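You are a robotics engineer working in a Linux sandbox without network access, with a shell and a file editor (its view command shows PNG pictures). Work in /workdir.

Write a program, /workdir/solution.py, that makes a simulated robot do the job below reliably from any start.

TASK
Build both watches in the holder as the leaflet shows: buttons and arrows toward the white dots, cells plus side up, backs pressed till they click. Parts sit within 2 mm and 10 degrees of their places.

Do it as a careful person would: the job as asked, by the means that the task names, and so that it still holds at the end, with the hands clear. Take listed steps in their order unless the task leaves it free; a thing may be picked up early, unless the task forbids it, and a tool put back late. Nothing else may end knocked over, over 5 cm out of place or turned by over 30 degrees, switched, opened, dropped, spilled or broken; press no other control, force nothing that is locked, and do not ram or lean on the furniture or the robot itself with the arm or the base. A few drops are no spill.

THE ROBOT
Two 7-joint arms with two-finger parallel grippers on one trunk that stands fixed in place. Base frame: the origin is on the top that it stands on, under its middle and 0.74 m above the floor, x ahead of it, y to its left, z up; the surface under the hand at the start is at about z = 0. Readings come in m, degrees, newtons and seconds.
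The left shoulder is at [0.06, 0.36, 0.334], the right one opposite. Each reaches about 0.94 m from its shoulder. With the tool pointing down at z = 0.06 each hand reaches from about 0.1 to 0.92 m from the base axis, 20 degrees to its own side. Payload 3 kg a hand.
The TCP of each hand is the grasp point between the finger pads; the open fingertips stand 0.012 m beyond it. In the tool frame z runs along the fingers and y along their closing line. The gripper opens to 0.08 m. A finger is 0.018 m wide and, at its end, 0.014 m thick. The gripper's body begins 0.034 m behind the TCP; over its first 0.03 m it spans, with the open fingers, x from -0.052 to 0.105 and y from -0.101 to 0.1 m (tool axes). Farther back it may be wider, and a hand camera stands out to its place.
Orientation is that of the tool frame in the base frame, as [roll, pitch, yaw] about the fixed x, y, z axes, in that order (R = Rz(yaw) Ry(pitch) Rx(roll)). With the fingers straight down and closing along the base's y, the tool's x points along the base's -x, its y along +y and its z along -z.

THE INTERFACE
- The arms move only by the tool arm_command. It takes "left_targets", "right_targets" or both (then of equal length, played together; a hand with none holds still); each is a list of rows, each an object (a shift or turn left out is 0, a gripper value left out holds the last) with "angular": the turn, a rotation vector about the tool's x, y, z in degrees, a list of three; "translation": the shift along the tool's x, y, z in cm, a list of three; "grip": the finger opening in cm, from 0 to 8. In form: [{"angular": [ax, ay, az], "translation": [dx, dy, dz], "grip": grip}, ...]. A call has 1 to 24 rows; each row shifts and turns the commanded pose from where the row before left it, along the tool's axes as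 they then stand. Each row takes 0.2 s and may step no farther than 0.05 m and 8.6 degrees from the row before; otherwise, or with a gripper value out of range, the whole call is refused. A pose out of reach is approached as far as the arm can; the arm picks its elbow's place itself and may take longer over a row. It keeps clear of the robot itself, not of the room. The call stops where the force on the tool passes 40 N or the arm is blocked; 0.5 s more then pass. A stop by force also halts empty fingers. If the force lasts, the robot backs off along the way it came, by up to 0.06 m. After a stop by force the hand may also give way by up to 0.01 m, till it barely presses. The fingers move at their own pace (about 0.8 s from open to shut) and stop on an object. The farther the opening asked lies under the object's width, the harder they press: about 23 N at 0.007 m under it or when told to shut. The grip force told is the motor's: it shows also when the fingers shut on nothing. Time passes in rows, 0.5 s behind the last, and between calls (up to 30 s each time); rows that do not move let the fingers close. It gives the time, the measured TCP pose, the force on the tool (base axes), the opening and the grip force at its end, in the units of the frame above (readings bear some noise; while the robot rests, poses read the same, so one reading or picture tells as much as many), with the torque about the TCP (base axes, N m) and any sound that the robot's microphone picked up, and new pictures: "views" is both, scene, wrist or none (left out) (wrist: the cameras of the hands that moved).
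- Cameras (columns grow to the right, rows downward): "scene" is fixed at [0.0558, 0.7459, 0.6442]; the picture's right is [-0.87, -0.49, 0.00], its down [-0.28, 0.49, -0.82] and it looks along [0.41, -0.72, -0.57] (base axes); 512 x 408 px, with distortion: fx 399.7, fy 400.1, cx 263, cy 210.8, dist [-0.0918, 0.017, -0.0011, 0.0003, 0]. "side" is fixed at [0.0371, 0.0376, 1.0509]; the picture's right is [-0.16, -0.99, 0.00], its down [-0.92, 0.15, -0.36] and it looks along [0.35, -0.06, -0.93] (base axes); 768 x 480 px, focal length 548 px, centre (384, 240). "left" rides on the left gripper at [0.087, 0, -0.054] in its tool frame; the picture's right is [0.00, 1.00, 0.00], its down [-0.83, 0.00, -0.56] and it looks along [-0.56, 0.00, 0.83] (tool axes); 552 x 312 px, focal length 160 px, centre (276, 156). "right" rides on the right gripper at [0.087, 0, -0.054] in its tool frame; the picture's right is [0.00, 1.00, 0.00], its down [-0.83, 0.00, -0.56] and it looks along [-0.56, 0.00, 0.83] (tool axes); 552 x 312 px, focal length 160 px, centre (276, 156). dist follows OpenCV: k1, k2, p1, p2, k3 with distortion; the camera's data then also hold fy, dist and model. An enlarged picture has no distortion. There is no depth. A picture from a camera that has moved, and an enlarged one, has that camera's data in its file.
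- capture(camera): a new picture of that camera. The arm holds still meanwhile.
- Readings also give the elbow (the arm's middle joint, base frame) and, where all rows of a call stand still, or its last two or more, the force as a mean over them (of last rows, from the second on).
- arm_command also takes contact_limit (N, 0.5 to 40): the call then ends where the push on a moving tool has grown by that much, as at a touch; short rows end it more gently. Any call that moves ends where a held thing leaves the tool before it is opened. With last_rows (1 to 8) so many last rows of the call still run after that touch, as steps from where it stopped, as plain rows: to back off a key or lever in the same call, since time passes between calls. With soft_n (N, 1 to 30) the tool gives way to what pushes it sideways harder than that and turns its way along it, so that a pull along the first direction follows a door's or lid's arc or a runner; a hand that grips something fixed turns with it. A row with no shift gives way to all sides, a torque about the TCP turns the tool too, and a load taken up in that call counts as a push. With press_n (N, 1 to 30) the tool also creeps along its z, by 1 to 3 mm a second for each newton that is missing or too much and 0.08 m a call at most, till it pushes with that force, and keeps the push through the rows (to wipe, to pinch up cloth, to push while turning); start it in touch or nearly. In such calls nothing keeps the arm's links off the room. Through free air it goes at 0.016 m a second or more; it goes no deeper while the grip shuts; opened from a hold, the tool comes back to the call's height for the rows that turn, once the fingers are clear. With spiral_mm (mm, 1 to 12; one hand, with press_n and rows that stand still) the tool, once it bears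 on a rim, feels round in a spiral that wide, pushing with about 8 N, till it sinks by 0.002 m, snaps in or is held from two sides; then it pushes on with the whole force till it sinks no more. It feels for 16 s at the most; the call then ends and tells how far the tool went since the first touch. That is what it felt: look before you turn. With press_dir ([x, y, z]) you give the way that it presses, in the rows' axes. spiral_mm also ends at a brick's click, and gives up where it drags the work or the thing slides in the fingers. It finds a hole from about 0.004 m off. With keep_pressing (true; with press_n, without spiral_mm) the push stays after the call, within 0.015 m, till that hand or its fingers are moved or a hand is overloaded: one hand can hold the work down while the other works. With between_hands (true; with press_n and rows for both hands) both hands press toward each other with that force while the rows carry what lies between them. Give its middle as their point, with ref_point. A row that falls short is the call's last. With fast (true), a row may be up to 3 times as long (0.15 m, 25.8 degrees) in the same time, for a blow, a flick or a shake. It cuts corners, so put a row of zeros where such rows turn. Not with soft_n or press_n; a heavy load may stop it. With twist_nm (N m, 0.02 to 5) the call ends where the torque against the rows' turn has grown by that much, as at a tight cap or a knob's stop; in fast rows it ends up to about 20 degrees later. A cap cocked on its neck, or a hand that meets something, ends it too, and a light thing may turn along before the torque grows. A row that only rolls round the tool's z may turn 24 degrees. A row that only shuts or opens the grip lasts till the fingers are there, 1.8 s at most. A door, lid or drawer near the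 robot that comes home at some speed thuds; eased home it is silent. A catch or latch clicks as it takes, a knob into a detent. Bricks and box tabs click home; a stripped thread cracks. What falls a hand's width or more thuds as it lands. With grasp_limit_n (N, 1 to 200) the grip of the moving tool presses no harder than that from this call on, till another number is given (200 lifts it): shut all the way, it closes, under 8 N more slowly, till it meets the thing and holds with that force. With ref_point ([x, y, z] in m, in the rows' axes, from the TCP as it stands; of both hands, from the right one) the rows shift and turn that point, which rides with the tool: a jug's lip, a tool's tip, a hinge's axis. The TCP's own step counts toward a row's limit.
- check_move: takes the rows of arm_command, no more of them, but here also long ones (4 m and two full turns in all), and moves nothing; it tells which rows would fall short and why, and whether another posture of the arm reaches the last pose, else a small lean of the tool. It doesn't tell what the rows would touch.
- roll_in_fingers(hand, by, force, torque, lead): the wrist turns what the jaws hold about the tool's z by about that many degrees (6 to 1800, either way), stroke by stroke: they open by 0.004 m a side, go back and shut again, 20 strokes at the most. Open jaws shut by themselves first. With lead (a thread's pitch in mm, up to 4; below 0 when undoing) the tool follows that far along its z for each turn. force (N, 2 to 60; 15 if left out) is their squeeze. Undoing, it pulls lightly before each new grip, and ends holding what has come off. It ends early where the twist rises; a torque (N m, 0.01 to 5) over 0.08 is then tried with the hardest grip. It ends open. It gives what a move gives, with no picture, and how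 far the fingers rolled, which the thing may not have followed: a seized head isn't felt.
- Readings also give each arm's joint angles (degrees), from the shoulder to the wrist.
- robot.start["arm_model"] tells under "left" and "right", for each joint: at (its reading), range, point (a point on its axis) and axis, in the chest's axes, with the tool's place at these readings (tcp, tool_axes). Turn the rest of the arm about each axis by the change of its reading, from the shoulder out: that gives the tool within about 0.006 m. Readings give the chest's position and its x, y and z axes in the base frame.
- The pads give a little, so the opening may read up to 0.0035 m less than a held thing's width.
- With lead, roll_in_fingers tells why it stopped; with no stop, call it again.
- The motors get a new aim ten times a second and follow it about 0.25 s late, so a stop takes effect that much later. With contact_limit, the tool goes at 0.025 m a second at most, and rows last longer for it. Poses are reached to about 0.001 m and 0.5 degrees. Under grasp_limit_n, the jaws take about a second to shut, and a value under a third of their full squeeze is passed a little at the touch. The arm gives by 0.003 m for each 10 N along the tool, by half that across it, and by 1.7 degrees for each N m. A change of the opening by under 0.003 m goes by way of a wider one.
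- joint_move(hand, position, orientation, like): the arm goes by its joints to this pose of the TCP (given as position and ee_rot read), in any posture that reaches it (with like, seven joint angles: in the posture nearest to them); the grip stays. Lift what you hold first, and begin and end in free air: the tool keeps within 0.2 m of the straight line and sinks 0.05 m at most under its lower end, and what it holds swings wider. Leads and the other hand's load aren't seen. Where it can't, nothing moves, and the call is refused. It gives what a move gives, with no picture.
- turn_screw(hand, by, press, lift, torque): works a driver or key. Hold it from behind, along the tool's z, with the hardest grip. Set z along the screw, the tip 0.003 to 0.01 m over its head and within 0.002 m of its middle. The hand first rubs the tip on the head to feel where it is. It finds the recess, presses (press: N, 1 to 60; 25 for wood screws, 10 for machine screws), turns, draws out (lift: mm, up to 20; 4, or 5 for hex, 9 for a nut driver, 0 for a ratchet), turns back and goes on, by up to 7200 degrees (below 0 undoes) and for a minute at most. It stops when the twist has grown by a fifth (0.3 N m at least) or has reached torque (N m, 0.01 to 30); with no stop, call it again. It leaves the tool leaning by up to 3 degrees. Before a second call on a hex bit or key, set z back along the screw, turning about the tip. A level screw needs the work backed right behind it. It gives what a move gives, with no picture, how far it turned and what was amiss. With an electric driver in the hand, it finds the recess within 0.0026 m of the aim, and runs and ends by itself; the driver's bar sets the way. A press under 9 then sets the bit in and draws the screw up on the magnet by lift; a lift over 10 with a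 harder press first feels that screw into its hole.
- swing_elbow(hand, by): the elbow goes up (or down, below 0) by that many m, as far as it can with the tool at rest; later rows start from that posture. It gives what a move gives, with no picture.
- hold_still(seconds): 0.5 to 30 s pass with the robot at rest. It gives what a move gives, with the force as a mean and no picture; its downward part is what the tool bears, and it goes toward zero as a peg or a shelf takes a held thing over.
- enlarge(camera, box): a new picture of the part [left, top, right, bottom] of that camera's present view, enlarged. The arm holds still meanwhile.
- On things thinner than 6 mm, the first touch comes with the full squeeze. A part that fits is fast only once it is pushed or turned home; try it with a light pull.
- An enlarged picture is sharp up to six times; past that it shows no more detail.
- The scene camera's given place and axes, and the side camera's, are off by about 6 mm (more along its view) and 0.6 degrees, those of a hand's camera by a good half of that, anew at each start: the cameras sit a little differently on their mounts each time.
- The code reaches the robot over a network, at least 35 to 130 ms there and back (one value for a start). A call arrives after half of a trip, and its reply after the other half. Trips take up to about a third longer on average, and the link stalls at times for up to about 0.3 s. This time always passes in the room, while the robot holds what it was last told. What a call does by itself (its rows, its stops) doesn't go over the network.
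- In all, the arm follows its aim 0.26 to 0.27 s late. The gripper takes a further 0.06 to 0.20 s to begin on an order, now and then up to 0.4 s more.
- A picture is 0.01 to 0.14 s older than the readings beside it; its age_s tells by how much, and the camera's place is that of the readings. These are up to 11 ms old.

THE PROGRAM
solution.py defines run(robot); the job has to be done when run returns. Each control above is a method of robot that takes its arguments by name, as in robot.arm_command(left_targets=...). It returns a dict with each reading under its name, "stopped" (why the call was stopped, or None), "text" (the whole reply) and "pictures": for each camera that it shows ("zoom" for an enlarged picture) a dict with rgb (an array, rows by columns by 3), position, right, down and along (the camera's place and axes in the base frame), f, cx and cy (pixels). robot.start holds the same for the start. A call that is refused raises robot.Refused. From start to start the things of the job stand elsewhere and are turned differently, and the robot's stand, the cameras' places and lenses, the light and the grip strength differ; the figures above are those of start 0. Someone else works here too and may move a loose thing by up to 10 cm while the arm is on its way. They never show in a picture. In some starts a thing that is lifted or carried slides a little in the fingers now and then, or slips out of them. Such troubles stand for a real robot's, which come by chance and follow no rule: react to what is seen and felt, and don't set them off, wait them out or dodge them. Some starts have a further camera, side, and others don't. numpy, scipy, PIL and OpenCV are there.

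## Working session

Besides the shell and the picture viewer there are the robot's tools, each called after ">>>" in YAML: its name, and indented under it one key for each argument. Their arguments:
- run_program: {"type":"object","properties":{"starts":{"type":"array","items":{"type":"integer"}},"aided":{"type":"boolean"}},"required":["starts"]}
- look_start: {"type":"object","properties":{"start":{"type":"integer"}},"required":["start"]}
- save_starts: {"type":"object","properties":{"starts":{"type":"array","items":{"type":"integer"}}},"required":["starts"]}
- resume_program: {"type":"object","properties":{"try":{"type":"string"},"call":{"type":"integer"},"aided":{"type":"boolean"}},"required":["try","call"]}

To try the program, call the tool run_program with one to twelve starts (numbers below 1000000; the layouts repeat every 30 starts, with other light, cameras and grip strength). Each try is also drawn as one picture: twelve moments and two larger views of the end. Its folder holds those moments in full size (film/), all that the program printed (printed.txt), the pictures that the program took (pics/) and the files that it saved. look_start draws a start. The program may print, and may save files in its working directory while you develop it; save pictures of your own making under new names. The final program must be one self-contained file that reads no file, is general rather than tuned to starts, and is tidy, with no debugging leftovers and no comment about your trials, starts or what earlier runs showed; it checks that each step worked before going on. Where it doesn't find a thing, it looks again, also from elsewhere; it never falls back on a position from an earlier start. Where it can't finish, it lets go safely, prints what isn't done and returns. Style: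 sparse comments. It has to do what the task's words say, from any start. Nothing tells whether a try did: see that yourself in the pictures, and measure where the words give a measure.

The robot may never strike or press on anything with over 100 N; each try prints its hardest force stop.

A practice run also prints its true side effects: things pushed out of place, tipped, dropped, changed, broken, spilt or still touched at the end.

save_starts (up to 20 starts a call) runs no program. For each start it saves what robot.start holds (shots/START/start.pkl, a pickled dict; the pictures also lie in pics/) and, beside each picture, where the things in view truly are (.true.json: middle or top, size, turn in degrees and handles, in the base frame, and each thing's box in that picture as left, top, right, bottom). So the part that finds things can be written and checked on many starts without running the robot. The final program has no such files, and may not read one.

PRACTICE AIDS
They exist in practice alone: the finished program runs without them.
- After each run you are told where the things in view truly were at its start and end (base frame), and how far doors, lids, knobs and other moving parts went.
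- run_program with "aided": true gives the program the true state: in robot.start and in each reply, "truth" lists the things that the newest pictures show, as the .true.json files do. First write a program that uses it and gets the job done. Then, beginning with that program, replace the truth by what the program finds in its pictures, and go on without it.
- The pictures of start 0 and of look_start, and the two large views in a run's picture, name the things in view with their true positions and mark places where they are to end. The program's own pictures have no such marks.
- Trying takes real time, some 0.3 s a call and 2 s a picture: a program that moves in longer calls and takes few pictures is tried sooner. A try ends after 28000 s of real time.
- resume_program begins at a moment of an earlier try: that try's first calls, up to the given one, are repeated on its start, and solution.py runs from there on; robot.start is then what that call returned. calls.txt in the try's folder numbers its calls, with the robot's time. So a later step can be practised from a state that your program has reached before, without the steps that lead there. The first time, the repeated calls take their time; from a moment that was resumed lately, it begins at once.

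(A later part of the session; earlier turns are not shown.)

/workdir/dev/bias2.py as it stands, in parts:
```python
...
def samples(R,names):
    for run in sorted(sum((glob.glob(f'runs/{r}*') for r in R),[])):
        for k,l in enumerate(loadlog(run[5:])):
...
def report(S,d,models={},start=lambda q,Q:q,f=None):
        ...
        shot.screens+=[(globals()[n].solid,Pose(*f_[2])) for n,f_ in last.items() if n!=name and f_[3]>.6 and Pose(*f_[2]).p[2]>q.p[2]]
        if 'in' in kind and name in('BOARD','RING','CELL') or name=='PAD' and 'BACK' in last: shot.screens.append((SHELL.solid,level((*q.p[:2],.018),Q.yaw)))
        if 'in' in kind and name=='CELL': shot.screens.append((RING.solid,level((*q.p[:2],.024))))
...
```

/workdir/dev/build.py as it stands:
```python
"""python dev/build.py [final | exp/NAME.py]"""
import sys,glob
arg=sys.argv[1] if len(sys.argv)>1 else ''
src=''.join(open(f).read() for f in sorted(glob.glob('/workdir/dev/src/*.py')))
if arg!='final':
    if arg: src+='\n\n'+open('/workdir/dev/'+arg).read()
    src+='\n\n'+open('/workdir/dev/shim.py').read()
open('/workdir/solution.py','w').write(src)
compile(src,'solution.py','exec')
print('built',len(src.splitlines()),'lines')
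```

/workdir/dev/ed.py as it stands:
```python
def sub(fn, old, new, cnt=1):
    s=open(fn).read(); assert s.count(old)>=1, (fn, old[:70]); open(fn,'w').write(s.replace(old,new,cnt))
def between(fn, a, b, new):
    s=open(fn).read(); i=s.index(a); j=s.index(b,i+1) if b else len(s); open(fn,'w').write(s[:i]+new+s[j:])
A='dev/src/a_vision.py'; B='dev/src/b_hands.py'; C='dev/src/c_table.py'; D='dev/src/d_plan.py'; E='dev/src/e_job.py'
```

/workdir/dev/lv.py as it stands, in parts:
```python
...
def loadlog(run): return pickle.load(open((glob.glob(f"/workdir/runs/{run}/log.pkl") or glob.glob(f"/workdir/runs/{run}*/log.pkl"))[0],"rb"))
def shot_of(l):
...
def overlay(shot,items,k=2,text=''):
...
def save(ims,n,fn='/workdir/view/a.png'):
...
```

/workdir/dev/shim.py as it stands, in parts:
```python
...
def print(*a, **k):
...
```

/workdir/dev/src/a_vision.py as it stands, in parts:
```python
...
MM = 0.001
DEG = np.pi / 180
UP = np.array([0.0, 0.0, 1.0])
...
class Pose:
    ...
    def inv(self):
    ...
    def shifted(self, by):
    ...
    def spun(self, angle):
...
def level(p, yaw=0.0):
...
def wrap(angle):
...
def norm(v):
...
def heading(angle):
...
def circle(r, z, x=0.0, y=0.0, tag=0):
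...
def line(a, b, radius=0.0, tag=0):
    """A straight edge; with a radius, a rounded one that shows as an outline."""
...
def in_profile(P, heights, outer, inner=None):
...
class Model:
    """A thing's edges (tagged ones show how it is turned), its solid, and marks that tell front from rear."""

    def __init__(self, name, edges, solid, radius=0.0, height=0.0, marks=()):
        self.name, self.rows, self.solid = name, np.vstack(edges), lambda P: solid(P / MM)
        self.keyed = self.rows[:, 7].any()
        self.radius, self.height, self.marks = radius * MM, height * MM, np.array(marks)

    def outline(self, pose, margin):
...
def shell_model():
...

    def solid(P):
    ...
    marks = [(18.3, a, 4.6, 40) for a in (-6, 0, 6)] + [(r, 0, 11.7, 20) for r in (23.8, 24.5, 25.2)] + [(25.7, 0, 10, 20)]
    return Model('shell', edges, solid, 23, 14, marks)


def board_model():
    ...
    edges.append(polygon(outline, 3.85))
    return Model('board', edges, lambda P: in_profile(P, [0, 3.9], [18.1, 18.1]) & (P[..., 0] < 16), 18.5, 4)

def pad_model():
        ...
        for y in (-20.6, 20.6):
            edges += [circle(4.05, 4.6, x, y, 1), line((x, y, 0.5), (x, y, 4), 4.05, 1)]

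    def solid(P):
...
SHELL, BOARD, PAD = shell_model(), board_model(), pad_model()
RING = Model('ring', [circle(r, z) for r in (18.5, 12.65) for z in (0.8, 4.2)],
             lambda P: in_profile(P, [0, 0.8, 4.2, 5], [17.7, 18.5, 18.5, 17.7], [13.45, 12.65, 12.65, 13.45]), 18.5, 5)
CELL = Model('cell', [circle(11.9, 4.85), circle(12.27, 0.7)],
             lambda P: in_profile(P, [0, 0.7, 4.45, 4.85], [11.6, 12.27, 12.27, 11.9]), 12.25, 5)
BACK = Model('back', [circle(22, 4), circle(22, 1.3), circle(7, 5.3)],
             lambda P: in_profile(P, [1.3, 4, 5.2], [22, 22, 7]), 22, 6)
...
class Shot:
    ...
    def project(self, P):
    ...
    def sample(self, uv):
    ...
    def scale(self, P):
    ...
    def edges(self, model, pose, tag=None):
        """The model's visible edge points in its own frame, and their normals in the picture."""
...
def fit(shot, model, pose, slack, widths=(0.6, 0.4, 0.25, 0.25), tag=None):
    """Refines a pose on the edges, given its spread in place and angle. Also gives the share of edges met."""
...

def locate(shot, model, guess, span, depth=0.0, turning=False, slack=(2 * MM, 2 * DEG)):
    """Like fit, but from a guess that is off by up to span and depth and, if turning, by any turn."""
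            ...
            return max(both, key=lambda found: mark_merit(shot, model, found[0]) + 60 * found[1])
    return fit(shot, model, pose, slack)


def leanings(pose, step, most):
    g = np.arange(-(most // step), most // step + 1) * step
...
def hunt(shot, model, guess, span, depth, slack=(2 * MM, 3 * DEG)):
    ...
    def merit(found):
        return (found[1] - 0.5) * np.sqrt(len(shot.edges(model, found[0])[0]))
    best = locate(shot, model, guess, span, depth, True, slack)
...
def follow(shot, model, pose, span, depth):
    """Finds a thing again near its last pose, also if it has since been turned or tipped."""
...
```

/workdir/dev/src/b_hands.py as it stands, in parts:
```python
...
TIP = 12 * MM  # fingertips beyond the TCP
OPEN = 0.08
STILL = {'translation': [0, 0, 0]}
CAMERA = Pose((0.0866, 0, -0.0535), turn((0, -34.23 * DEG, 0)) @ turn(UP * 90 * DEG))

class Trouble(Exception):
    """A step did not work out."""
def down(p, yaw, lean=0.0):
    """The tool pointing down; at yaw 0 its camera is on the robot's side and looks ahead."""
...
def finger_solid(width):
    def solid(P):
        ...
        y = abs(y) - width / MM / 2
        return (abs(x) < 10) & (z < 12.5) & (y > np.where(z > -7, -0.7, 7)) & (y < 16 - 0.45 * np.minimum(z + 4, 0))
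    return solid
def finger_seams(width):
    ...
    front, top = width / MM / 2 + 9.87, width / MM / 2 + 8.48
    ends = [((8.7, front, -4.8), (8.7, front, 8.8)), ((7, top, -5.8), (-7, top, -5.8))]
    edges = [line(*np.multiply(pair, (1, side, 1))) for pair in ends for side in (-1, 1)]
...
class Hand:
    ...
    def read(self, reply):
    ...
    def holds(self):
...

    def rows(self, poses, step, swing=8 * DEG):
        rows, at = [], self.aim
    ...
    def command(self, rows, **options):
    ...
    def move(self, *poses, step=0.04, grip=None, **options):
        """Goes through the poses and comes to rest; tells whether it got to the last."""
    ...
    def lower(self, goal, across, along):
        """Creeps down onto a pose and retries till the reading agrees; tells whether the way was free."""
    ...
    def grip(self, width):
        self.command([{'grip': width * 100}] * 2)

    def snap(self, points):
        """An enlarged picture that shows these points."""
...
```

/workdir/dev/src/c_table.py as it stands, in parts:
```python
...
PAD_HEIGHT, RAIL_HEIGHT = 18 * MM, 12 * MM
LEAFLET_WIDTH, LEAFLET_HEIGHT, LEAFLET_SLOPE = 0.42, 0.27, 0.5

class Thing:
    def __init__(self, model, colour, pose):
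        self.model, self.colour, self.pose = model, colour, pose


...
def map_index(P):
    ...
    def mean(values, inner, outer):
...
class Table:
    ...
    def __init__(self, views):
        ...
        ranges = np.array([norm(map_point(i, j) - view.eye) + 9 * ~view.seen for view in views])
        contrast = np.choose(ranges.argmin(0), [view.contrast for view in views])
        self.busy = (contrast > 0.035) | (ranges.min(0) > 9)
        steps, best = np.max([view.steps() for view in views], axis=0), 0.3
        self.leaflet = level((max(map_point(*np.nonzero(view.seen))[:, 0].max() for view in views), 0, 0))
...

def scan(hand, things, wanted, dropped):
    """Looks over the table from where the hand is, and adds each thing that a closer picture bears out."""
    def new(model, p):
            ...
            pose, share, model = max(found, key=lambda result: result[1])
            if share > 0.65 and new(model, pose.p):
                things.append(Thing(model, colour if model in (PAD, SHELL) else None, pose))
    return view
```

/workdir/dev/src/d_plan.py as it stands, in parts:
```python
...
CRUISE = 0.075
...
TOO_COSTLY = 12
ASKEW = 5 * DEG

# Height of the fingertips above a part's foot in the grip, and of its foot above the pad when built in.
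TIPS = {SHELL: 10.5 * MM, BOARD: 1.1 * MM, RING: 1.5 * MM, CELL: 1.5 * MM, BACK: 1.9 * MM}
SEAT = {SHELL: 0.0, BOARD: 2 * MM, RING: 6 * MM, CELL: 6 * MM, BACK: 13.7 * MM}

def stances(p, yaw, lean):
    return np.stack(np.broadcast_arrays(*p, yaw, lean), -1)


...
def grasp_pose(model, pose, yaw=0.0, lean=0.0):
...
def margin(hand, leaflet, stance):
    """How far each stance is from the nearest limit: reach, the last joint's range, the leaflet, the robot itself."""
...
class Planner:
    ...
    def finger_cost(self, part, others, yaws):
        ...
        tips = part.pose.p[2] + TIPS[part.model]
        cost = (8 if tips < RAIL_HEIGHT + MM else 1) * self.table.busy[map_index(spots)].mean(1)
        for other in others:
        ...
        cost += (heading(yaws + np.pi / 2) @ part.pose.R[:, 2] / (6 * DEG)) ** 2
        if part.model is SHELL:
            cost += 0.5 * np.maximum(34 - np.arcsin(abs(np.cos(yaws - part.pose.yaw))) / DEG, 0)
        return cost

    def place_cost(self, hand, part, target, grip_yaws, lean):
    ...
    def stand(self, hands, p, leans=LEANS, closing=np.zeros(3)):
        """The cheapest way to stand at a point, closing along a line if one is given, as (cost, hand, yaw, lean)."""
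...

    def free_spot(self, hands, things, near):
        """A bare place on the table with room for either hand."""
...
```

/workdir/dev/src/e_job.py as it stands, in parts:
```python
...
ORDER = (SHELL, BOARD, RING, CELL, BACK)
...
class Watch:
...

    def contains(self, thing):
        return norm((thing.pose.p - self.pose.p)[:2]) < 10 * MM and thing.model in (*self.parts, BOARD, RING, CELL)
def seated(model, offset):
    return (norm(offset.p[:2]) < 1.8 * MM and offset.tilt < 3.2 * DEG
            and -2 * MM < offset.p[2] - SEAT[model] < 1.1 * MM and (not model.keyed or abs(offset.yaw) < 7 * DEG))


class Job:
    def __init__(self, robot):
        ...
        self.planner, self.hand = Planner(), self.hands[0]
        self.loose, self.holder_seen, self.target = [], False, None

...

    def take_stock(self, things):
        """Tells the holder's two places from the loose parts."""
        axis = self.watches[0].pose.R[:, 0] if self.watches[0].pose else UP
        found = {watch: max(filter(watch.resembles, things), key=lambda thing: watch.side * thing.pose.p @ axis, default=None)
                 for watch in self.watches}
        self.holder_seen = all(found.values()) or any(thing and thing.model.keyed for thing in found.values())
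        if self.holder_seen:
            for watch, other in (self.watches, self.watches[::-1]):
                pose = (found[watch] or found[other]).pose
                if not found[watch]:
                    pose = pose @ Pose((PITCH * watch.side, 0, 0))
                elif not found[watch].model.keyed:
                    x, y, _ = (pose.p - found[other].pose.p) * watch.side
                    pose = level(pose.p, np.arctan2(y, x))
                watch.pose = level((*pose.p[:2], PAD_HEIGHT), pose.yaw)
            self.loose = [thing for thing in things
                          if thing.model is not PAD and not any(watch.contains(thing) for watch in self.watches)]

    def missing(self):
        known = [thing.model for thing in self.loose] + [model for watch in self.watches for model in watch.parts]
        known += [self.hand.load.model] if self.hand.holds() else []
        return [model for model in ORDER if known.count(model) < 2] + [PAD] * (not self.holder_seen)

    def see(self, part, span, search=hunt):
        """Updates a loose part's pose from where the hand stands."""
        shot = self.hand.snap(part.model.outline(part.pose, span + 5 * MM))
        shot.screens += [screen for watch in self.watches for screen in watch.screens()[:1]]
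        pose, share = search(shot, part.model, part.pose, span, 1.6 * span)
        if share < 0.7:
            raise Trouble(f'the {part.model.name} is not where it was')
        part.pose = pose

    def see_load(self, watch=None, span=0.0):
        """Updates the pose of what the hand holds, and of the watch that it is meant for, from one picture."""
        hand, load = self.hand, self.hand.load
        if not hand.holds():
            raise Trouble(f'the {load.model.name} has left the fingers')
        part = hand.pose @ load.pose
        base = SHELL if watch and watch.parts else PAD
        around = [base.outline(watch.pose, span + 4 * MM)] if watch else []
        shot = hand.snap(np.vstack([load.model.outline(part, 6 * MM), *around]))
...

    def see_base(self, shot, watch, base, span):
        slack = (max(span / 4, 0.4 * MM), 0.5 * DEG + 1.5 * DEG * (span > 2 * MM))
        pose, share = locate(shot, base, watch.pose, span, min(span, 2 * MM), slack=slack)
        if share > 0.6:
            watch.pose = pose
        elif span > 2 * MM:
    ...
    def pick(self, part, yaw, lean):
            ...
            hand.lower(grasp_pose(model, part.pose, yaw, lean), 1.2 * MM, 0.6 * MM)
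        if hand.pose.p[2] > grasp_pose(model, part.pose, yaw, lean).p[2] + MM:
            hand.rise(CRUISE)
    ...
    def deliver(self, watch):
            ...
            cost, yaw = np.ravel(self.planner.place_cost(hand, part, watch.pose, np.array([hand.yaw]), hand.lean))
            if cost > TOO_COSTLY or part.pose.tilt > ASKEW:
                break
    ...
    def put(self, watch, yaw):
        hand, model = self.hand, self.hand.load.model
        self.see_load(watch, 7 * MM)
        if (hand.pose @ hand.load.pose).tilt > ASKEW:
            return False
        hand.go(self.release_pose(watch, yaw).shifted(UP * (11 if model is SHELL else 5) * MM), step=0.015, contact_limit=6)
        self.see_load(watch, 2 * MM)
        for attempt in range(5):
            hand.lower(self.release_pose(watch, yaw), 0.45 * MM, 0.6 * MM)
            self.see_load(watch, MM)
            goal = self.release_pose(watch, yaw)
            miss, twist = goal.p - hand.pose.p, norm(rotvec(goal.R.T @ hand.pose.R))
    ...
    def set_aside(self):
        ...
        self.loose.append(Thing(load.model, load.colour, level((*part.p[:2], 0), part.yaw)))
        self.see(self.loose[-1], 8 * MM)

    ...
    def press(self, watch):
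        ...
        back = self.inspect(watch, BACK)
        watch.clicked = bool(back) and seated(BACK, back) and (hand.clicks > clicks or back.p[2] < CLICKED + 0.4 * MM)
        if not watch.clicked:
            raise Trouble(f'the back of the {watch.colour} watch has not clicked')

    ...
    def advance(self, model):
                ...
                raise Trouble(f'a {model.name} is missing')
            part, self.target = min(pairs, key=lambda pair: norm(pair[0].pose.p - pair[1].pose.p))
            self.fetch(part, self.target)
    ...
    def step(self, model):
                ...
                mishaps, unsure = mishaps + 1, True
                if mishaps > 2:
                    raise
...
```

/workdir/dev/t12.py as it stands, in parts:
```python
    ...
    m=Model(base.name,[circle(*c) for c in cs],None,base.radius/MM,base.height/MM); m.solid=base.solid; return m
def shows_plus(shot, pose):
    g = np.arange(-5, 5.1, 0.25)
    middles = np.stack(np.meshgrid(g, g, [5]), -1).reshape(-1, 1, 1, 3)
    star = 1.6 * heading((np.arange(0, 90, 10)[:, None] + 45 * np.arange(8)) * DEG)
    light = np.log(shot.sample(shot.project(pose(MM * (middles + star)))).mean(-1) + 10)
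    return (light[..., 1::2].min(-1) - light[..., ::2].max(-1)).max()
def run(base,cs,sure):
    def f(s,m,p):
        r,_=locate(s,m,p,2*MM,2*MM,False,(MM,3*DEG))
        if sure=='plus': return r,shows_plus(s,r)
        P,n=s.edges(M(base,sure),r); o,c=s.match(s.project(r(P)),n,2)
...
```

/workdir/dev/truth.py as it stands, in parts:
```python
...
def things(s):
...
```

```bash
cd /workdir && cp -r dev/src dev/src_ctx4 && python - <<'EOF'
import sys; sys.path.insert(0,'dev')
from ed import *
# ---- vision
sub(A,'''    def __init__(self, name, edges, solid, radius=0.0, height=0.0, marks=()):
        self.name, self.rows, self.solid = name, np.vstack(edges), lambda P: solid(P / MM)
''','''    def __init__(self, name, edges, solid, radius=0.0, height=0.0, marks=(), raised=0.0):
        self.name, self.rows, self.solid = name, np.vstack(edges), lambda P: solid(P / MM - UP * raised)
        self.rows[:, 2] += raised * MM
''')
sub(A,"return Model('shell', edges, solid, 23, 14, marks)","return Model('shell', edges, solid, 23, 14, marks, -0.5)")
sub(A,"& (P[..., 0] < 16), 18.5, 4)","& (P[..., 0] < 16), 18.5, 4, (), 0.45)")
sub(A,"RING = Model('ring', [circle(r, z) for r in (18.5, 12.65) for z in (0.8, 4.2)],",
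 "RING = Model('ring', [circle(r, z) for r in (18.5, 12.65) for z in (0.8, 4.2)] + [circle(17.7, 5), circle(13.45, 5)],")
sub(A,"lambda P: in_profile(P, [0, 0.8, 4.2, 5], [17.7, 18.5, 18.5, 17.7], [13.45, 12.65, 12.65, 13.45]), 18.5, 5)",
 "lambda P: in_profile(P, [0, 0.8, 4.2, 5], [17.7, 18.5, 18.5, 17.7], [13.45, 12.65, 12.65, 13.45]), 18.5, 5)")
sub(A,"CELL = Model('cell', [circle(11.9, 4.85), circle(12.27, 0.7)],","CELL = Model('cell', [circle(11.9, 4.85), circle(12.25, 4.45), circle(12.27, 0.7)],")
sub(A,'''def locate(shot, model, guess''','''def shows_plus(shot, pose):
    """Whether a cell at this pose has the dark cross on its upper face."""
    g = np.arange(-5, 5.1, 0.25)
    middles = np.stack(np.meshgrid(g, g, [5]), -1).reshape(-1, 1, 1, 3)
    star = 1.6 * heading((np.arange(0, 90, 10)[:, None] + 45 * np.arange(8)) * DEG)
    light = np.log(shot.sample(shot.project(pose(MM * (middles + star)))).mean(-1) + 10)
    return (light[..., 1::2].min(-1) - light[..., ::2].max(-1)).max() > 0.33


def locate(shot, model, guess''')
sub(A,'''    return fit(shot, model, pose, slack)


def leanings''','''    pose, share = fit(shot, model, pose, slack)
    return pose, share + 0.15 * (model is CELL and shows_plus(shot, pose))


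def leanings''')
sub(A,"        return (found[1] - 0.5) * np.sqrt(","        return (found[1] - 0.5 - 0.3 * min(found[0].tilt, 10 * DEG)) * np.sqrt(")
# ---- hands
sub(B,"(abs(x) < 10) & (z < 12.5)","(abs(x + 0.6) < 10) & (z < 13)")
sub(B,"[((8.7, front, -4.8), (8.7, front, 8.8)), ((7, top, -5.8), (-7, top, -5.8))]","[((8.1, front, -4.3), (8.1, front, 9.3)), ((6.4, top, -5.3), (-7.6, top, -5.3))]")
sub(B,"CAMERA = Pose((0.0866, 0, -0.0535)","CAMERA = Pose((0.086, 0, -0.053)")
sub(B,"OPEN = 0.08\n","OPEN = 0.08\nSQUEEZE = 8  # newtons; more can shoot a thin disc out of the fingers\n")
sub(B,"        self.command([{'grip': width * 100}] * 2)","        self.command([{'grip': width * 100}] * (2 if width else 5), grasp_limit_n=SQUEEZE)")
# ---- table
sub(C,'''    def __init__(self, model, colour, pose):
        self.model, self.colour, self.pose = model, colour, pose
''','''    def __init__(self, model, colour, pose, share=1.0):
        self.model, self.colour, self.pose, self.share = model, colour, pose, share
''')
sub(C,'''        contrast = np.choose(ranges.argmin(0), [view.contrast for view in views])
        self.busy = (contrast > 0.035) | (ranges.min(0) > 9)
''','''        contrast, light = (np.choose(ranges.argmin(0), maps) for maps in zip(*[(v.contrast, v.tone.mean(2)) for v in views]))
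        self.busy = (contrast > 0.035) | (ranges.min(0) > 9)
        self.bare = ~self.busy & (abs(light) < 0.45)
''')
sub(C,'''def scan(hand, things''','''def pad_beneath(shot, part):
    """The holder's pad under a shell or back, if its pegs show around it."""
    sight = part.pose.p - shot.camera.p
    raised = part.pose.shifted(sight / sight[2] * (PAD_HEIGHT + SEAT[part.model] - part.pose.p[2]))
    pad = level((*raised.p[:2], PAD_HEIGHT), raised.yaw)
    shot.screens += [(SHELL.solid, pad), (part.model.solid, raised)]
    pad, share = locate(shot, PAD, pad, MM, turning=True, slack=(MM, DEG))
    if share < 0.6 or part.pose.tilt > 6 * DEG:
        return []
    part.pose = raised
    return [Thing(PAD, part.colour, pad, share)]


def scan(hand, things''')
sub(C,'''            if share > 0.65 and new(model, pose.p):
                things.append(Thing(model, colour if model in (PAD, SHELL) else None, pose))
''','''            if share > 0.62 and new(model, pose.p):
                part = Thing(model, colour if model in (PAD, SHELL) else None, pose, share)
                things += [part] + (pad_beneath(shot, part) if model in (SHELL, BACK) else [])
''')
sub(C,"LEAFLET_WIDTH, LEAFLET_HEIGHT, LEAFLET_SLOPE","SEAT = {SHELL: 0.0, BOARD: 2 * MM, RING: 6 * MM, CELL: 6 * MM, BACK: 13.7 * MM}  # a part's foot above the pad\nLEAFLET_WIDTH, LEAFLET_HEIGHT, LEAFLET_SLOPE")
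# ---- plan
between(D,"# Height of the fingertips above","\n\ndef stances",'''# Height of the fingertips above a part's foot in the grip.
TIPS = {SHELL: 10.3 * MM, BOARD: 0.3 * MM, RING: 0.7 * MM, CELL: 0.7 * MM, BACK: 1.0 * MM}
''')
sub(D,"cost = (8 if tips < RAIL_HEIGHT + MM else 1) * self","cost = np.interp(tips, (6 * MM, 18 * MM), (8, 1)) * self")
sub(D,'''        if part.model is SHELL:
            cost += 0.5 * np.maximum(34 - np.arcsin(abs(np.cos(yaws - part.pose.yaw))) / DEG, 0)
        return cost
''','''        off_key = np.arcsin(abs(np.cos(yaws - part.pose.yaw))) / DEG
        if part.model is SHELL:
            cost += 0.5 * np.maximum(34 - off_key, 0)
        if part.model is BOARD:
            cost += 0.2 * np.clip(40 - off_key, 0, 10)
        return cost
''')
between(D,"    def free_spot(","",'''    def free_spot(self, hand, hands, things, near):
        """A bare place on the table that this hand reaches, if possible with room for either hand."""
        grid = np.stack(np.meshgrid(np.arange(0.15, 0.5, 0.01), np.arange(-0.4, 0.4, 0.01), [0]), -1).reshape(-1, 3)
        room = distance_transform_edt(self.table.bare)[map_index(grid)] * MM
        for thing in things:
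            room = np.minimum(room, norm((grid - thing.pose.p)[:, :2]) - thing.model.radius - 0.02 * (thing.model is PAD))
        free = {one: np.minimum([margin(one, self.table.leaflet, stances((grid + UP * 0.02).T, yaw * DEG, hand.lean))
                                 for yaw in (-60, 0, 60)], 0.015) for one in hands}
        merit = np.minimum(room, 0.055) + 5 * free[hand].max(0) - 0.01 * norm(grid - near)
        return grid[(merit + 0.15 * np.maximum(sum(free.values()).sum(0), -0.1)).argmax()]
''')
EOF
grep -n "def resembles" -A8 dev/src/e_job.py | head -3
```

```text
24:    def resembles(self, thing):
25-        top = BACK if BACK in self.parts else SHELL if self.parts else PAD
26-        return (thing.model is top and thing.colour in (None, self.colour) and thing.pose.tilt < ASKEW
```

```bash
cd /workdir && python - <<'EOF'
import sys; sys.path.insert(0,'dev')
from ed import *
sub(C,"def pad_beneath(shot, part):","def pad_beneath(shot, part, colour):")
sub(C,"return [Thing(PAD, part.colour, pad, share)]","return [Thing(PAD, colour, pad, share)]")
sub(C,"pad_beneath(shot, part) if","pad_beneath(shot, part, colour) if")
between(E,"    def resembles(","    def contains(","")
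sub(E,"        self.loose, self.holder_seen, self.target = [], False, None","        self.loose, self.doubts, self.holder_seen, self.target = [], [], False, None")
between(E,"    def take_stock(","    def see_base(",'''    def take_stock(self, things):
        """Tells the holder's two places from the loose parts."""
        pads = [thing for thing in things if thing.model is PAD and abs(thing.pose.p[2] - PAD_HEIGHT) < 8 * MM]
        options = []
        for pad in pads:
            for watch, other in (self.watches, self.watches[::-1]):
                beside = pad.pose @ Pose((PITCH * other.side, 0, 0))
                mates = [mate.pose for mate in pads if norm((mate.pose.p - beside.p)[:2]) < 12 * MM]
                if pad.colour == watch.colour or mates and not pad.colour:
                    options.append((pad.share + len(mates), {watch: pad.pose, other: [*mates, beside][0]}))
        self.holder_seen = bool(options)
        if options:
            for watch, pose in max(options, key=lambda option: option[0])[1].items():
                watch.pose = level((*pose.p[:2], PAD_HEIGHT), pose.yaw)
            self.loose = [thing for thing in things
                          if thing.model is not PAD and not any(watch.contains(thing) for watch in self.watches)]

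    def trust(self, part):
        """How sure a sighting is; each closer look that found nothing there counts against it."""
        misses = sum(model is part.model and norm((p - part.pose.p)[:2]) < 0.02 for model, p in self.doubts)
        return min(part.share, 0.85) - 0.15 * (misses + (abs(part.pose.p[2] - RAIL_HEIGHT) > 0.028))

    def missing(self):
        known = [part.model for part in self.loose if self.trust(part) > 0.72]
        known += [model for watch in self.watches for model in watch.parts] + ([self.hand.load.model] if self.hand.holds() else [])
        return [model for model in ORDER if known.count(model) < 2] + [PAD] * (not self.holder_seen)

    def see(self, part, span, search=hunt):
        """Updates a loose part's pose from where the hand stands."""
        shot = self.hand.snap(part.model.outline(part.pose, span + 5 * MM))
        shot.screens += [screen for watch in self.watches for screen in watch.screens()[:1]]
        pose, share = search(shot, part.model, part.pose, span, 1.6 * span)
        if share < 0.68 or part.model is CELL and not shows_plus(shot, pose):
            self.doubts.append((part.model, part.pose.p))
            self.planner.barred.append((self.hand, part.pose.p, self.hand.yaw, self.hand.lean))
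            raise Trouble(f'the {part.model.name} is not where it was')
        part.pose, part.share = pose, share

    def see_load(self, watch=None, span=0.0):
        """Updates the pose of what the hand holds, and of the watch it is meant for; tells whether it is held well."""
        hand, load = self.hand, self.hand.load
        if not hand.holds():
            raise Trouble(f'the {load.model.name} has left the fingers')
        part = hand.pose @ load.pose
        base = SHELL if watch and watch.parts else PAD
        around = [base.outline(watch.pose, span + 4 * MM)] if watch else []
        shot = hand.snap(np.vstack([load.model.outline(part, 9 * MM), *around]))
        shot.screens += watch.screens() if watch else []
        part, load.share = follow(shot, load.model, part, 8 * MM, 6 * MM)
        if load.share > 0.6:
            load.pose = hand.pose.inv() @ part
        if watch and hand.holds_well():
            shot.screens = [shot.screens[0], (load.model.solid, part), *watch.screens()[1:]]
            self.see_base(shot, watch, base, span)
        return hand.holds_well()

''')
sub(B,'''    def rows(self''','''    def holds_well(self):
        return self.load.share > 0.6 and (self.pose @ self.load.pose).tilt < ASKEW

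    def rows(self''')
sub(B,"OPEN = 0.08\n","OPEN = 0.08\nASKEW = 5 * DEG\n")
sub(D,"ASKEW = 5 * DEG\n","")
sub(E,'''        if share < 0.7:
            return None
        base = PAD if model in (SHELL, BACK) else SHELL
        shot.screens = fingers + [(model.solid, part)] + below[base is SHELL:]
        self.see_base(shot, watch, base, 3 * MM if seated(model, watch.pose.inv() @ part) else 2 * MM)
        return''','''        if share < 0.7 or model is CELL and not shows_plus(shot, part):
            return None
        if not seated(model, watch.pose.inv() @ part):
            base = PAD if model in (SHELL, BACK) else SHELL
            shot.screens = fingers + [(model.solid, part)] + below[base is SHELL:]
            self.see_base(shot, watch, base, 6 * MM)
        return''')
sub(E,'''    return (norm(offset.p[:2]) < 1.8 * MM and offset.tilt < 3.2 * DEG
            and -2 * MM < offset.p[2] - SEAT[model] < 1.1 * MM and (not model.keyed or abs(offset.yaw) < 7 * DEG))
''','''    loose = 2 if model is CELL else 1  # a cell shows few edges, and lies far off if it is not home
    return (norm(offset.p[:2]) < 1.8 * MM * loose and offset.tilt < 3.2 * DEG * loose
            and -2 * MM < (offset.p[2] - SEAT[model]) / loose < 1.1 * MM and (not model.keyed or abs(offset.yaw) < 7 * DEG))
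''')
sub(E,"yaw, lean).p[2] + MM:","yaw, lean).p[2] + 1.6 * MM:")
sub(E,"if cost > TOO_COSTLY or part.pose.tilt > ASKEW:","if cost > TOO_COSTLY or not hand.holds_well():")
sub(E,'''        self.see_load(watch, 7 * MM)
        if (hand.pose @ hand.load.pose).tilt > ASKEW:
            return False
''','''        if not self.see_load(watch, 7 * MM):
            return False
''')
sub(E,'''        self.see_load(watch, 2 * MM)
        for attempt in range(5):
            hand.lower(self.release_pose(watch, yaw), 0.45 * MM, 0.6 * MM)
            self.see_load(watch, MM)
''','''        if not self.see_load(watch, 2 * MM):
            return False
        for attempt in range(5):
            hand.lower(self.release_pose(watch, yaw), 0.45 * MM, 0.6 * MM)
            if not self.see_load(watch, MM):
                break
''')
between(E,"        hand, load = self.hand, self.hand.load\n        spot","        part = hand.pose @ load.pose\n        self.release()",'''        hand, load, things = self.hand, self.hand.load, self.obstacles()
        for _ in range(8):
            spot = level(self.planner.free_spot(hand, self.hands, things, self.target.pose.p))
            p = grasp_pose(load.model, spot).p
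            _, _, yaw, lean = self.planner.stand([hand], p, [hand.lean])
            if self.travel(stances((*p[:2], CRUISE), yaw, lean), down(p, yaw, lean), step=0.03):
                break
            things.append(Thing(load.model, None, spot))
        else:
            raise Trouble(f'there is no place to put the {load.model.name} down')
        if hand.move(down(p + UP * (10 if hand.holds_well() else 25) * MM, yaw, lean), step=0.015, contact_limit=3):
            hand.move(down(p - UP * 4 * MM, yaw, lean), step=1.5 * MM, contact_limit=3)
''')
sub(E,"self.see(self.loose[-1], 8 * MM)","self.see(self.loose[-1], 13 * MM)")
sub(E,'''        watch.clicked = bool(back) and seated(BACK, back) and (hand.clicks > clicks or back.p[2] < CLICKED + 0.4 * MM)
        if not watch.clicked:
''','''        watch.clicked = hand.clicks > clicks or bool(back) and seated(BACK, back) and back.p[2] < CLICKED + 0.4 * MM
        if not watch.clicked:
''')
sub(E,"key=lambda pair: norm(pair[0].pose.p - pair[1].pose.p))","key=lambda pair: norm(pair[0].pose.p - pair[1].pose.p) - 20 * self.trust(pair[0]))")
sub(E,"if mishaps > 2:","if mishaps > 4:")
EOF
python dev/build.py && python dev/bias2.py -0.6 0.5 SHELL,BOARD,PAD 015 | sed 's/  */ /g'
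cat > dev/t12.py <<'EOF'
import sys; sys.path.insert(0,'dev')
from bias2 import *
d=np.array([-.6,0,.5])*MM
S=[s for s in samples(['015','016','014'],['PAD']) if 'BACK' in s[7] or s[2]['by'][0]=='inspect']
rng=np.random.default_rng(0)
def pad(extra):
    m=pad_model(); e=[circle(r,z,x,y,1) for x in (-18.4,18.4) for y in (-20.6,20.6) for r,z in extra]
    m.rows=np.vstack([m.rows,*e]); return m
def cone():
    m=pad_model(); e=[]
    for x in (-18.4,18.4):
        for y in (-20.6,20.6):
            e+=[circle(2,8,x,y,1)]+[line((x,y,z),(x,y,z+.01),r,1) for z,r in ((5.6,3.45),(6.8,2.7))]
    m.rows=np.vstack([m.rows,*e]); return m
def f(s,m,p): return locate(s,m,p,6*MM,2*MM,slack=(1.5*MM,2*DEG))
for name,m in (('old',pad([])),('top2',pad([(2,8)])),('top2.5',pad([(2.5,8)])),('top2+foot',pad([(2,8),(4.05,0)]))):
    print(name); rng=np.random.default_rng(0); report(S,d,dict(PAD=m),lambda q,Q:Q.shifted(np.r_[rng.uniform(-3,3,2),0]*MM).spun(rng.normal()*DEG),f)
EOF
python dev/t12.py | sed 's/  */ /g'
```

```text
built 1325 lines
('BOARD', 'held') 54 [ 0.19 -0.08 -0.15 0.96] sd [0.42 0.34 0.33 0.03] min share 0.87
('BOARD', 'hi in') 12 [ 0.47 -0.26 0. 0.89] sd [0.65 0.34 0.37 0.08] min share 0.74
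('BOARD', 'hi rail') 13 [0.45 0.08 0.5 0.97] sd [0.5 0.33 0.28 0.04] min share 0.88
('BOARD', 'hi table') 14 [0.12 0.09 0.37 0.99] sd [0.44 0.28 0.16 0.02] min share 0.92
('BOARD', 'lo rail') 13 [0.7 0.14 0.38 0.95] sd [0.47 0.35 0.25 0.04] min share 0.85
('BOARD', 'lo table') 8 [ 0.12 -0.01 0.18 0.94] sd [0.37 0.26 0.28 0.04] min share 0.86
('PAD', 'hi in') 33 [-0.3 -0.03 -0.19 0.72] sd [0.52 0.35 0.31 0.24] min share 0.37
('PAD', 'hi in closed') 25 [-0.17 0.12 0.13 0.87] sd [0.5 0.54 0.45 0.1 ] min share 0.61
('PAD', 'lo in') 47 [-0.07 -0.13 0.11 0.83] sd [0.66 0.51 0.35 0.16] min share 0.35
('SHELL', 'held') 67 [ 0.09 -0.02 0.17 0.93] sd [0.42 0.32 0.34 0.03] min share 0.83
('SHELL', 'hi in') 98 [ 0.31 0.04 -0.01 0.9 ] sd [0.41 0.27 0.2 0.04] min share 0.81
('SHELL', 'hi table') 30 [-0.24 0.01 -0.19 0.92] sd [0.34 0.28 0.19 0.04] min share 0.81
('SHELL', 'lo in') 107 [ 0.3 -0.02 0.07 0.89] sd [0.4 0.29 0.43 0.06] min share 0.76
('SHELL', 'lo table') 24 [-0.11 0.02 -0.1 0.96] sd [0.31 0.31 0.16 0.02] min share 0.90
old
('PAD', 'hi in') 22 [-0.94 0.09 -0.76 0.49] sd [2.4 0.52 0.94 0.06] min share 0.33
('PAD', 'hi in closed') 25 [-0.06 0.06 0.11 0.84] sd [0.52 0.38 0.64 0.11] min share 0.61
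top2
('PAD', 'hi in') 22 [-0.28 0.12 -0.03 0.51] sd [2.37 0.55 0.88 0.07] min share 0.40
('PAD', 'hi in closed') 25 [-0.17 0.04 -0.07 0.86] sd [0.42 0.36 0.38 0.1 ] min share 0.54
top2.5
('PAD', 'hi in') 22 [ 0.04 -0. -0.46 0.49] sd [0.98 0.51 0.99 0.07] min share 0.39
('PAD', 'hi in closed') 25 [-0.14 0.04 -0.26 0.74] sd [0.57 0.4 0.7 0.08] min share 0.53
top2+foot
('PAD', 'hi in') 22 [-0.64 0.1 -0.24 0.5 ] sd [2.29 0.52 0.76 0.07] min share 0.35
('PAD', 'hi in closed') 25 [-0.31 0.05 -0.1 0.83] sd [0.36 0.35 0.23 0.1 ] min share 0.50
```

```bash
cd /workdir && sed -i "s/name=='PAD' and 'BACK' in last: shot/name=='PAD' and ('BACK' in last or l['by'][0]=='inspect'): shot/" dev/bias2.py && sed -i "s/('top2.5',pad(\[(2.5,8)\])),//" dev/t12.py && python dev/t12.py | sed 's/  */ /g'; cat > dev/t13.py <<'EOF'
import sys; sys.path.insert(0,'dev')
from bias2 import *
S=[s for s in samples(['015'],['PAD']) if 'BACK' in s[7] or s[2]['by'][0]=='inspect']
ims=[]
for run,k,l,name,q,Q,kind,last in S[::5][:8]:
    shot=shot_of(l); T=Pose(*l['tool']); shot.camera=shot.camera.shifted(T.R@np.array([-.6,0,.5])*MM)
    shot.screens+=[(SHELL.solid,Q)]+[(BACK.solid,Q.shifted(UP*.013))]*('BACK' in last)
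    r,sh=locate(shot,PAD,Q,6*MM,2*MM,slack=(1.5*MM,2*DEG))
    c=shot.project(Q(UP*.008)); s=shot.scale(Q.p); kk=370/(2*40*MM*s)
    im=overlay(shot,[(PAD,r)],kk); M=np.float32([[1,0,185-(c[0]+.5)*kk],[0,1,150-(c[1]+.5)*kk]])
    ims.append(cv2.putText(cv2.warpAffine(im,M,(370,300)),f'{sh:.2f}',(4,16),0,.5,(255,255,0)))
save(ims,4)
EOF
python dev/t13.py
```

```text
old
('PAD', 'hi in') 22 [-0.36 0.06 -0.2 0.85] sd [0.74 0.46 0.62 0.11] min share 0.60
('PAD', 'hi in closed') 25 [-0.06 0.06 0.11 0.84] sd [0.52 0.38 0.64 0.11] min share 0.61
top2
('PAD', 'hi in') 22 [-0.04 0.05 -0.01 0.82] sd [0.73 0.45 0.63 0.15] min share 0.42
('PAD', 'hi in closed') 25 [-0.17 0.04 -0.07 0.86] sd [0.42 0.36 0.38 0.1 ] min share 0.54
top2+foot
('PAD', 'hi in') 22 [-0.29 0.04 -0.2 0.82] sd [0.57 0.45 0.55 0.12] min share 0.49
('PAD', 'hi in closed') 25 [-0.31 0.05 -0.1 0.83] sd [0.36 0.35 0.23 0.1 ] min share 0.50
```

View /workdir/view/a.png

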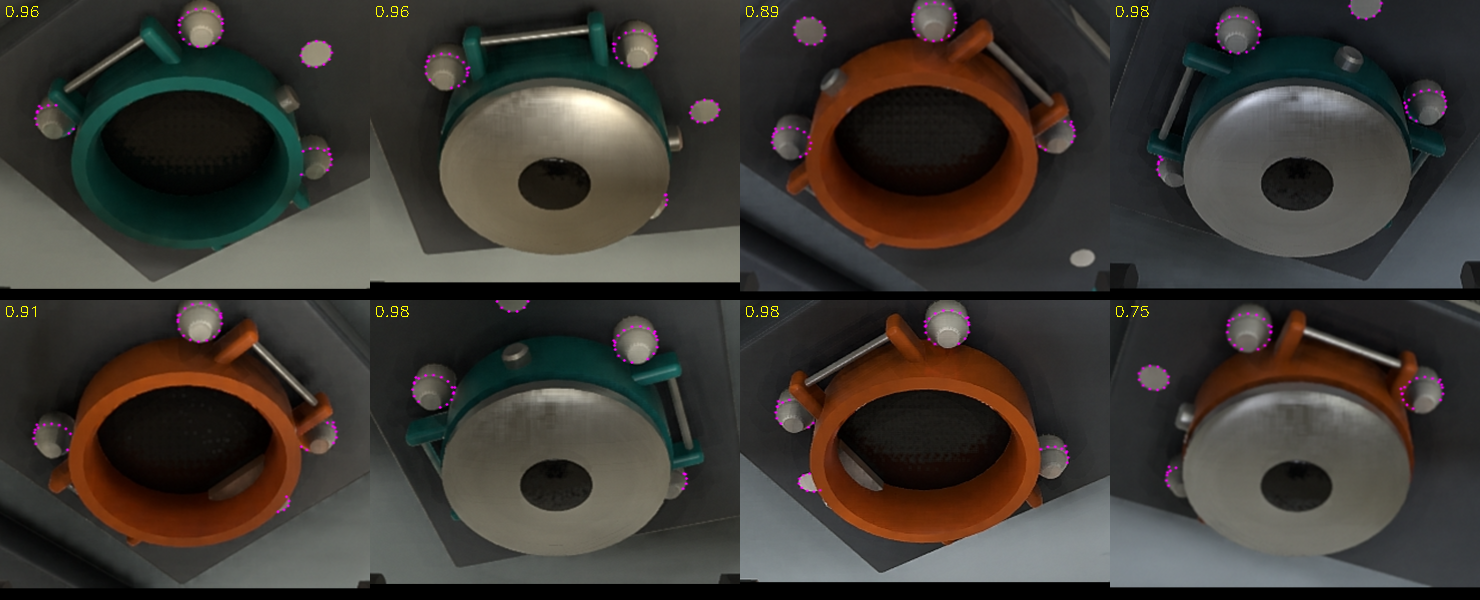

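```bash
cd /workdir && python - <<'EOF'
import sys; sys.path.insert(0,'dev')
from ed import *
sub(A,"edges += [circle(4.05, 4.6, x, y, 1), line((x, y, 0.5), (x, y, 4), 4.05, 1)]",
"edges += [circle(r, z, x, y, 1) for r, z in ((4.05, 0), (4.05, 4.6), (2, 8))]\n            edges.append(line((x, y, 0.5), (x, y, 4), 4.05, 1))")
sub(E,"        if share > 0.6:\n            watch.pose = pose","        if share > (0.5 if base is PAD else 0.6):\n            watch.pose = pose")
EOF
cat > dev/t14.py <<'EOF'
import sys; sys.path.insert(0,'dev'); R=sys.argv[1:]; sys.argv=sys.argv[:1]
from lv import *
import re
src=open('dev/src/c_table.py').read(); f=src[src.index('def pad_beneath'):src.index('def scan')].replace('share < 0.6','share < 0').replace(' or part.pose.tilt > 6 * DEG','')
exec(f)
on=[];off=[]
for run in sorted(sum((glob.glob(f'runs/{r}*') for r in R),[])):
    for k,l in enumerate(loadlog(run[5:])):
        if l['by'][0]!='scan' or not l['fits'] or not l['truth']: continue
        name,_,out,share=max(l['fits'],key=lambda f:f[3])
        if name not in('SHELL','BACK') or share<.62: continue
        shot=shot_of(l); shot.camera=shot.camera.shifted(Pose(*l['tool']).R@np.array([-.6,0,.5])*MM*(run<'runs/017'))
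        pad=pad_beneath(shot,Thing(globals()[name],None,Pose(*out)),None)[0]
        H=[level(t['centre'],t['yaw']*DEG)@Pose((s*.045,0,0)) for t in l['truth'] if t['name'].endswith('holder') for s in(-1,1)]
        h=min(H,key=lambda h:norm((h.p-pad.pose.p)[:2]),default=None)
        if h and norm((h.p-pad.pose.p)[:2])<.015:
            on.append(pad.share); dy=wrap(pad.pose.yaw-h.yaw)/DEG
            if pad.share<.65 or abs(dy)>3 or name=='BACK': print(run,k,name,round(pad.share,2),(pad.pose.p-h.p)[:2]*1e3,round(dy,1))
        else: off.append(pad.share)
print('on',len(on),np.sort(on)[:12],'off',len(off),np.sort(off)[-8:])
EOF
time python dev/t14.py 015
```

```text
runs/015_start6 145 BACK 0.59 [-0.51 -0.99] -1.6
runs/015_start6 146 BACK 0.88 [ 0.04 -0.94] 0.4
runs/015_start6 151 BACK 0.87 [-0.24 -0.99] 0.5
runs/015_start6 152 BACK 0.82 [-0.49 -1.43] 0.7
runs/015_start6 158 BACK 0.94 [-0.75 -1.57] 0.4
runs/015_start6 159 BACK 0.95 [-0.69 -2.23] 0.6
runs/015_start6 174 BACK 0.77 [-0.69 -1.43] 0.9
runs/015_start6 175 BACK 0.86 [-0.63 -0.74] 0.5
runs/015_start6 195 BACK 0.75 [0.33 0.14] 0.7
runs/015_start6 196 BACK 0.76 [ 0.   -0.45] 0.8
runs/015_start8 58 SHELL 0.59 [-0.85 -1.56] -0.7
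on 42 [0.59 0.59 0.68 0.69 0.75 0.75 0.76 0.76 0.77 0.77 0.78 0.79] off 64 [0.32 0.35 0.35 0.36 0.38 0.4  0.43 0.47]
real	1m13.080s
user	1m10.266s
sys	0m1.053s
```

```bash
cd /workdir && sed -i 's/if share < 0.6 or part.pose.tilt > 6/if share < 0.55 or part.pose.tilt > 6/' dev/src/c_table.py && python dev/build.py
```

```text
built 1326 lines
```

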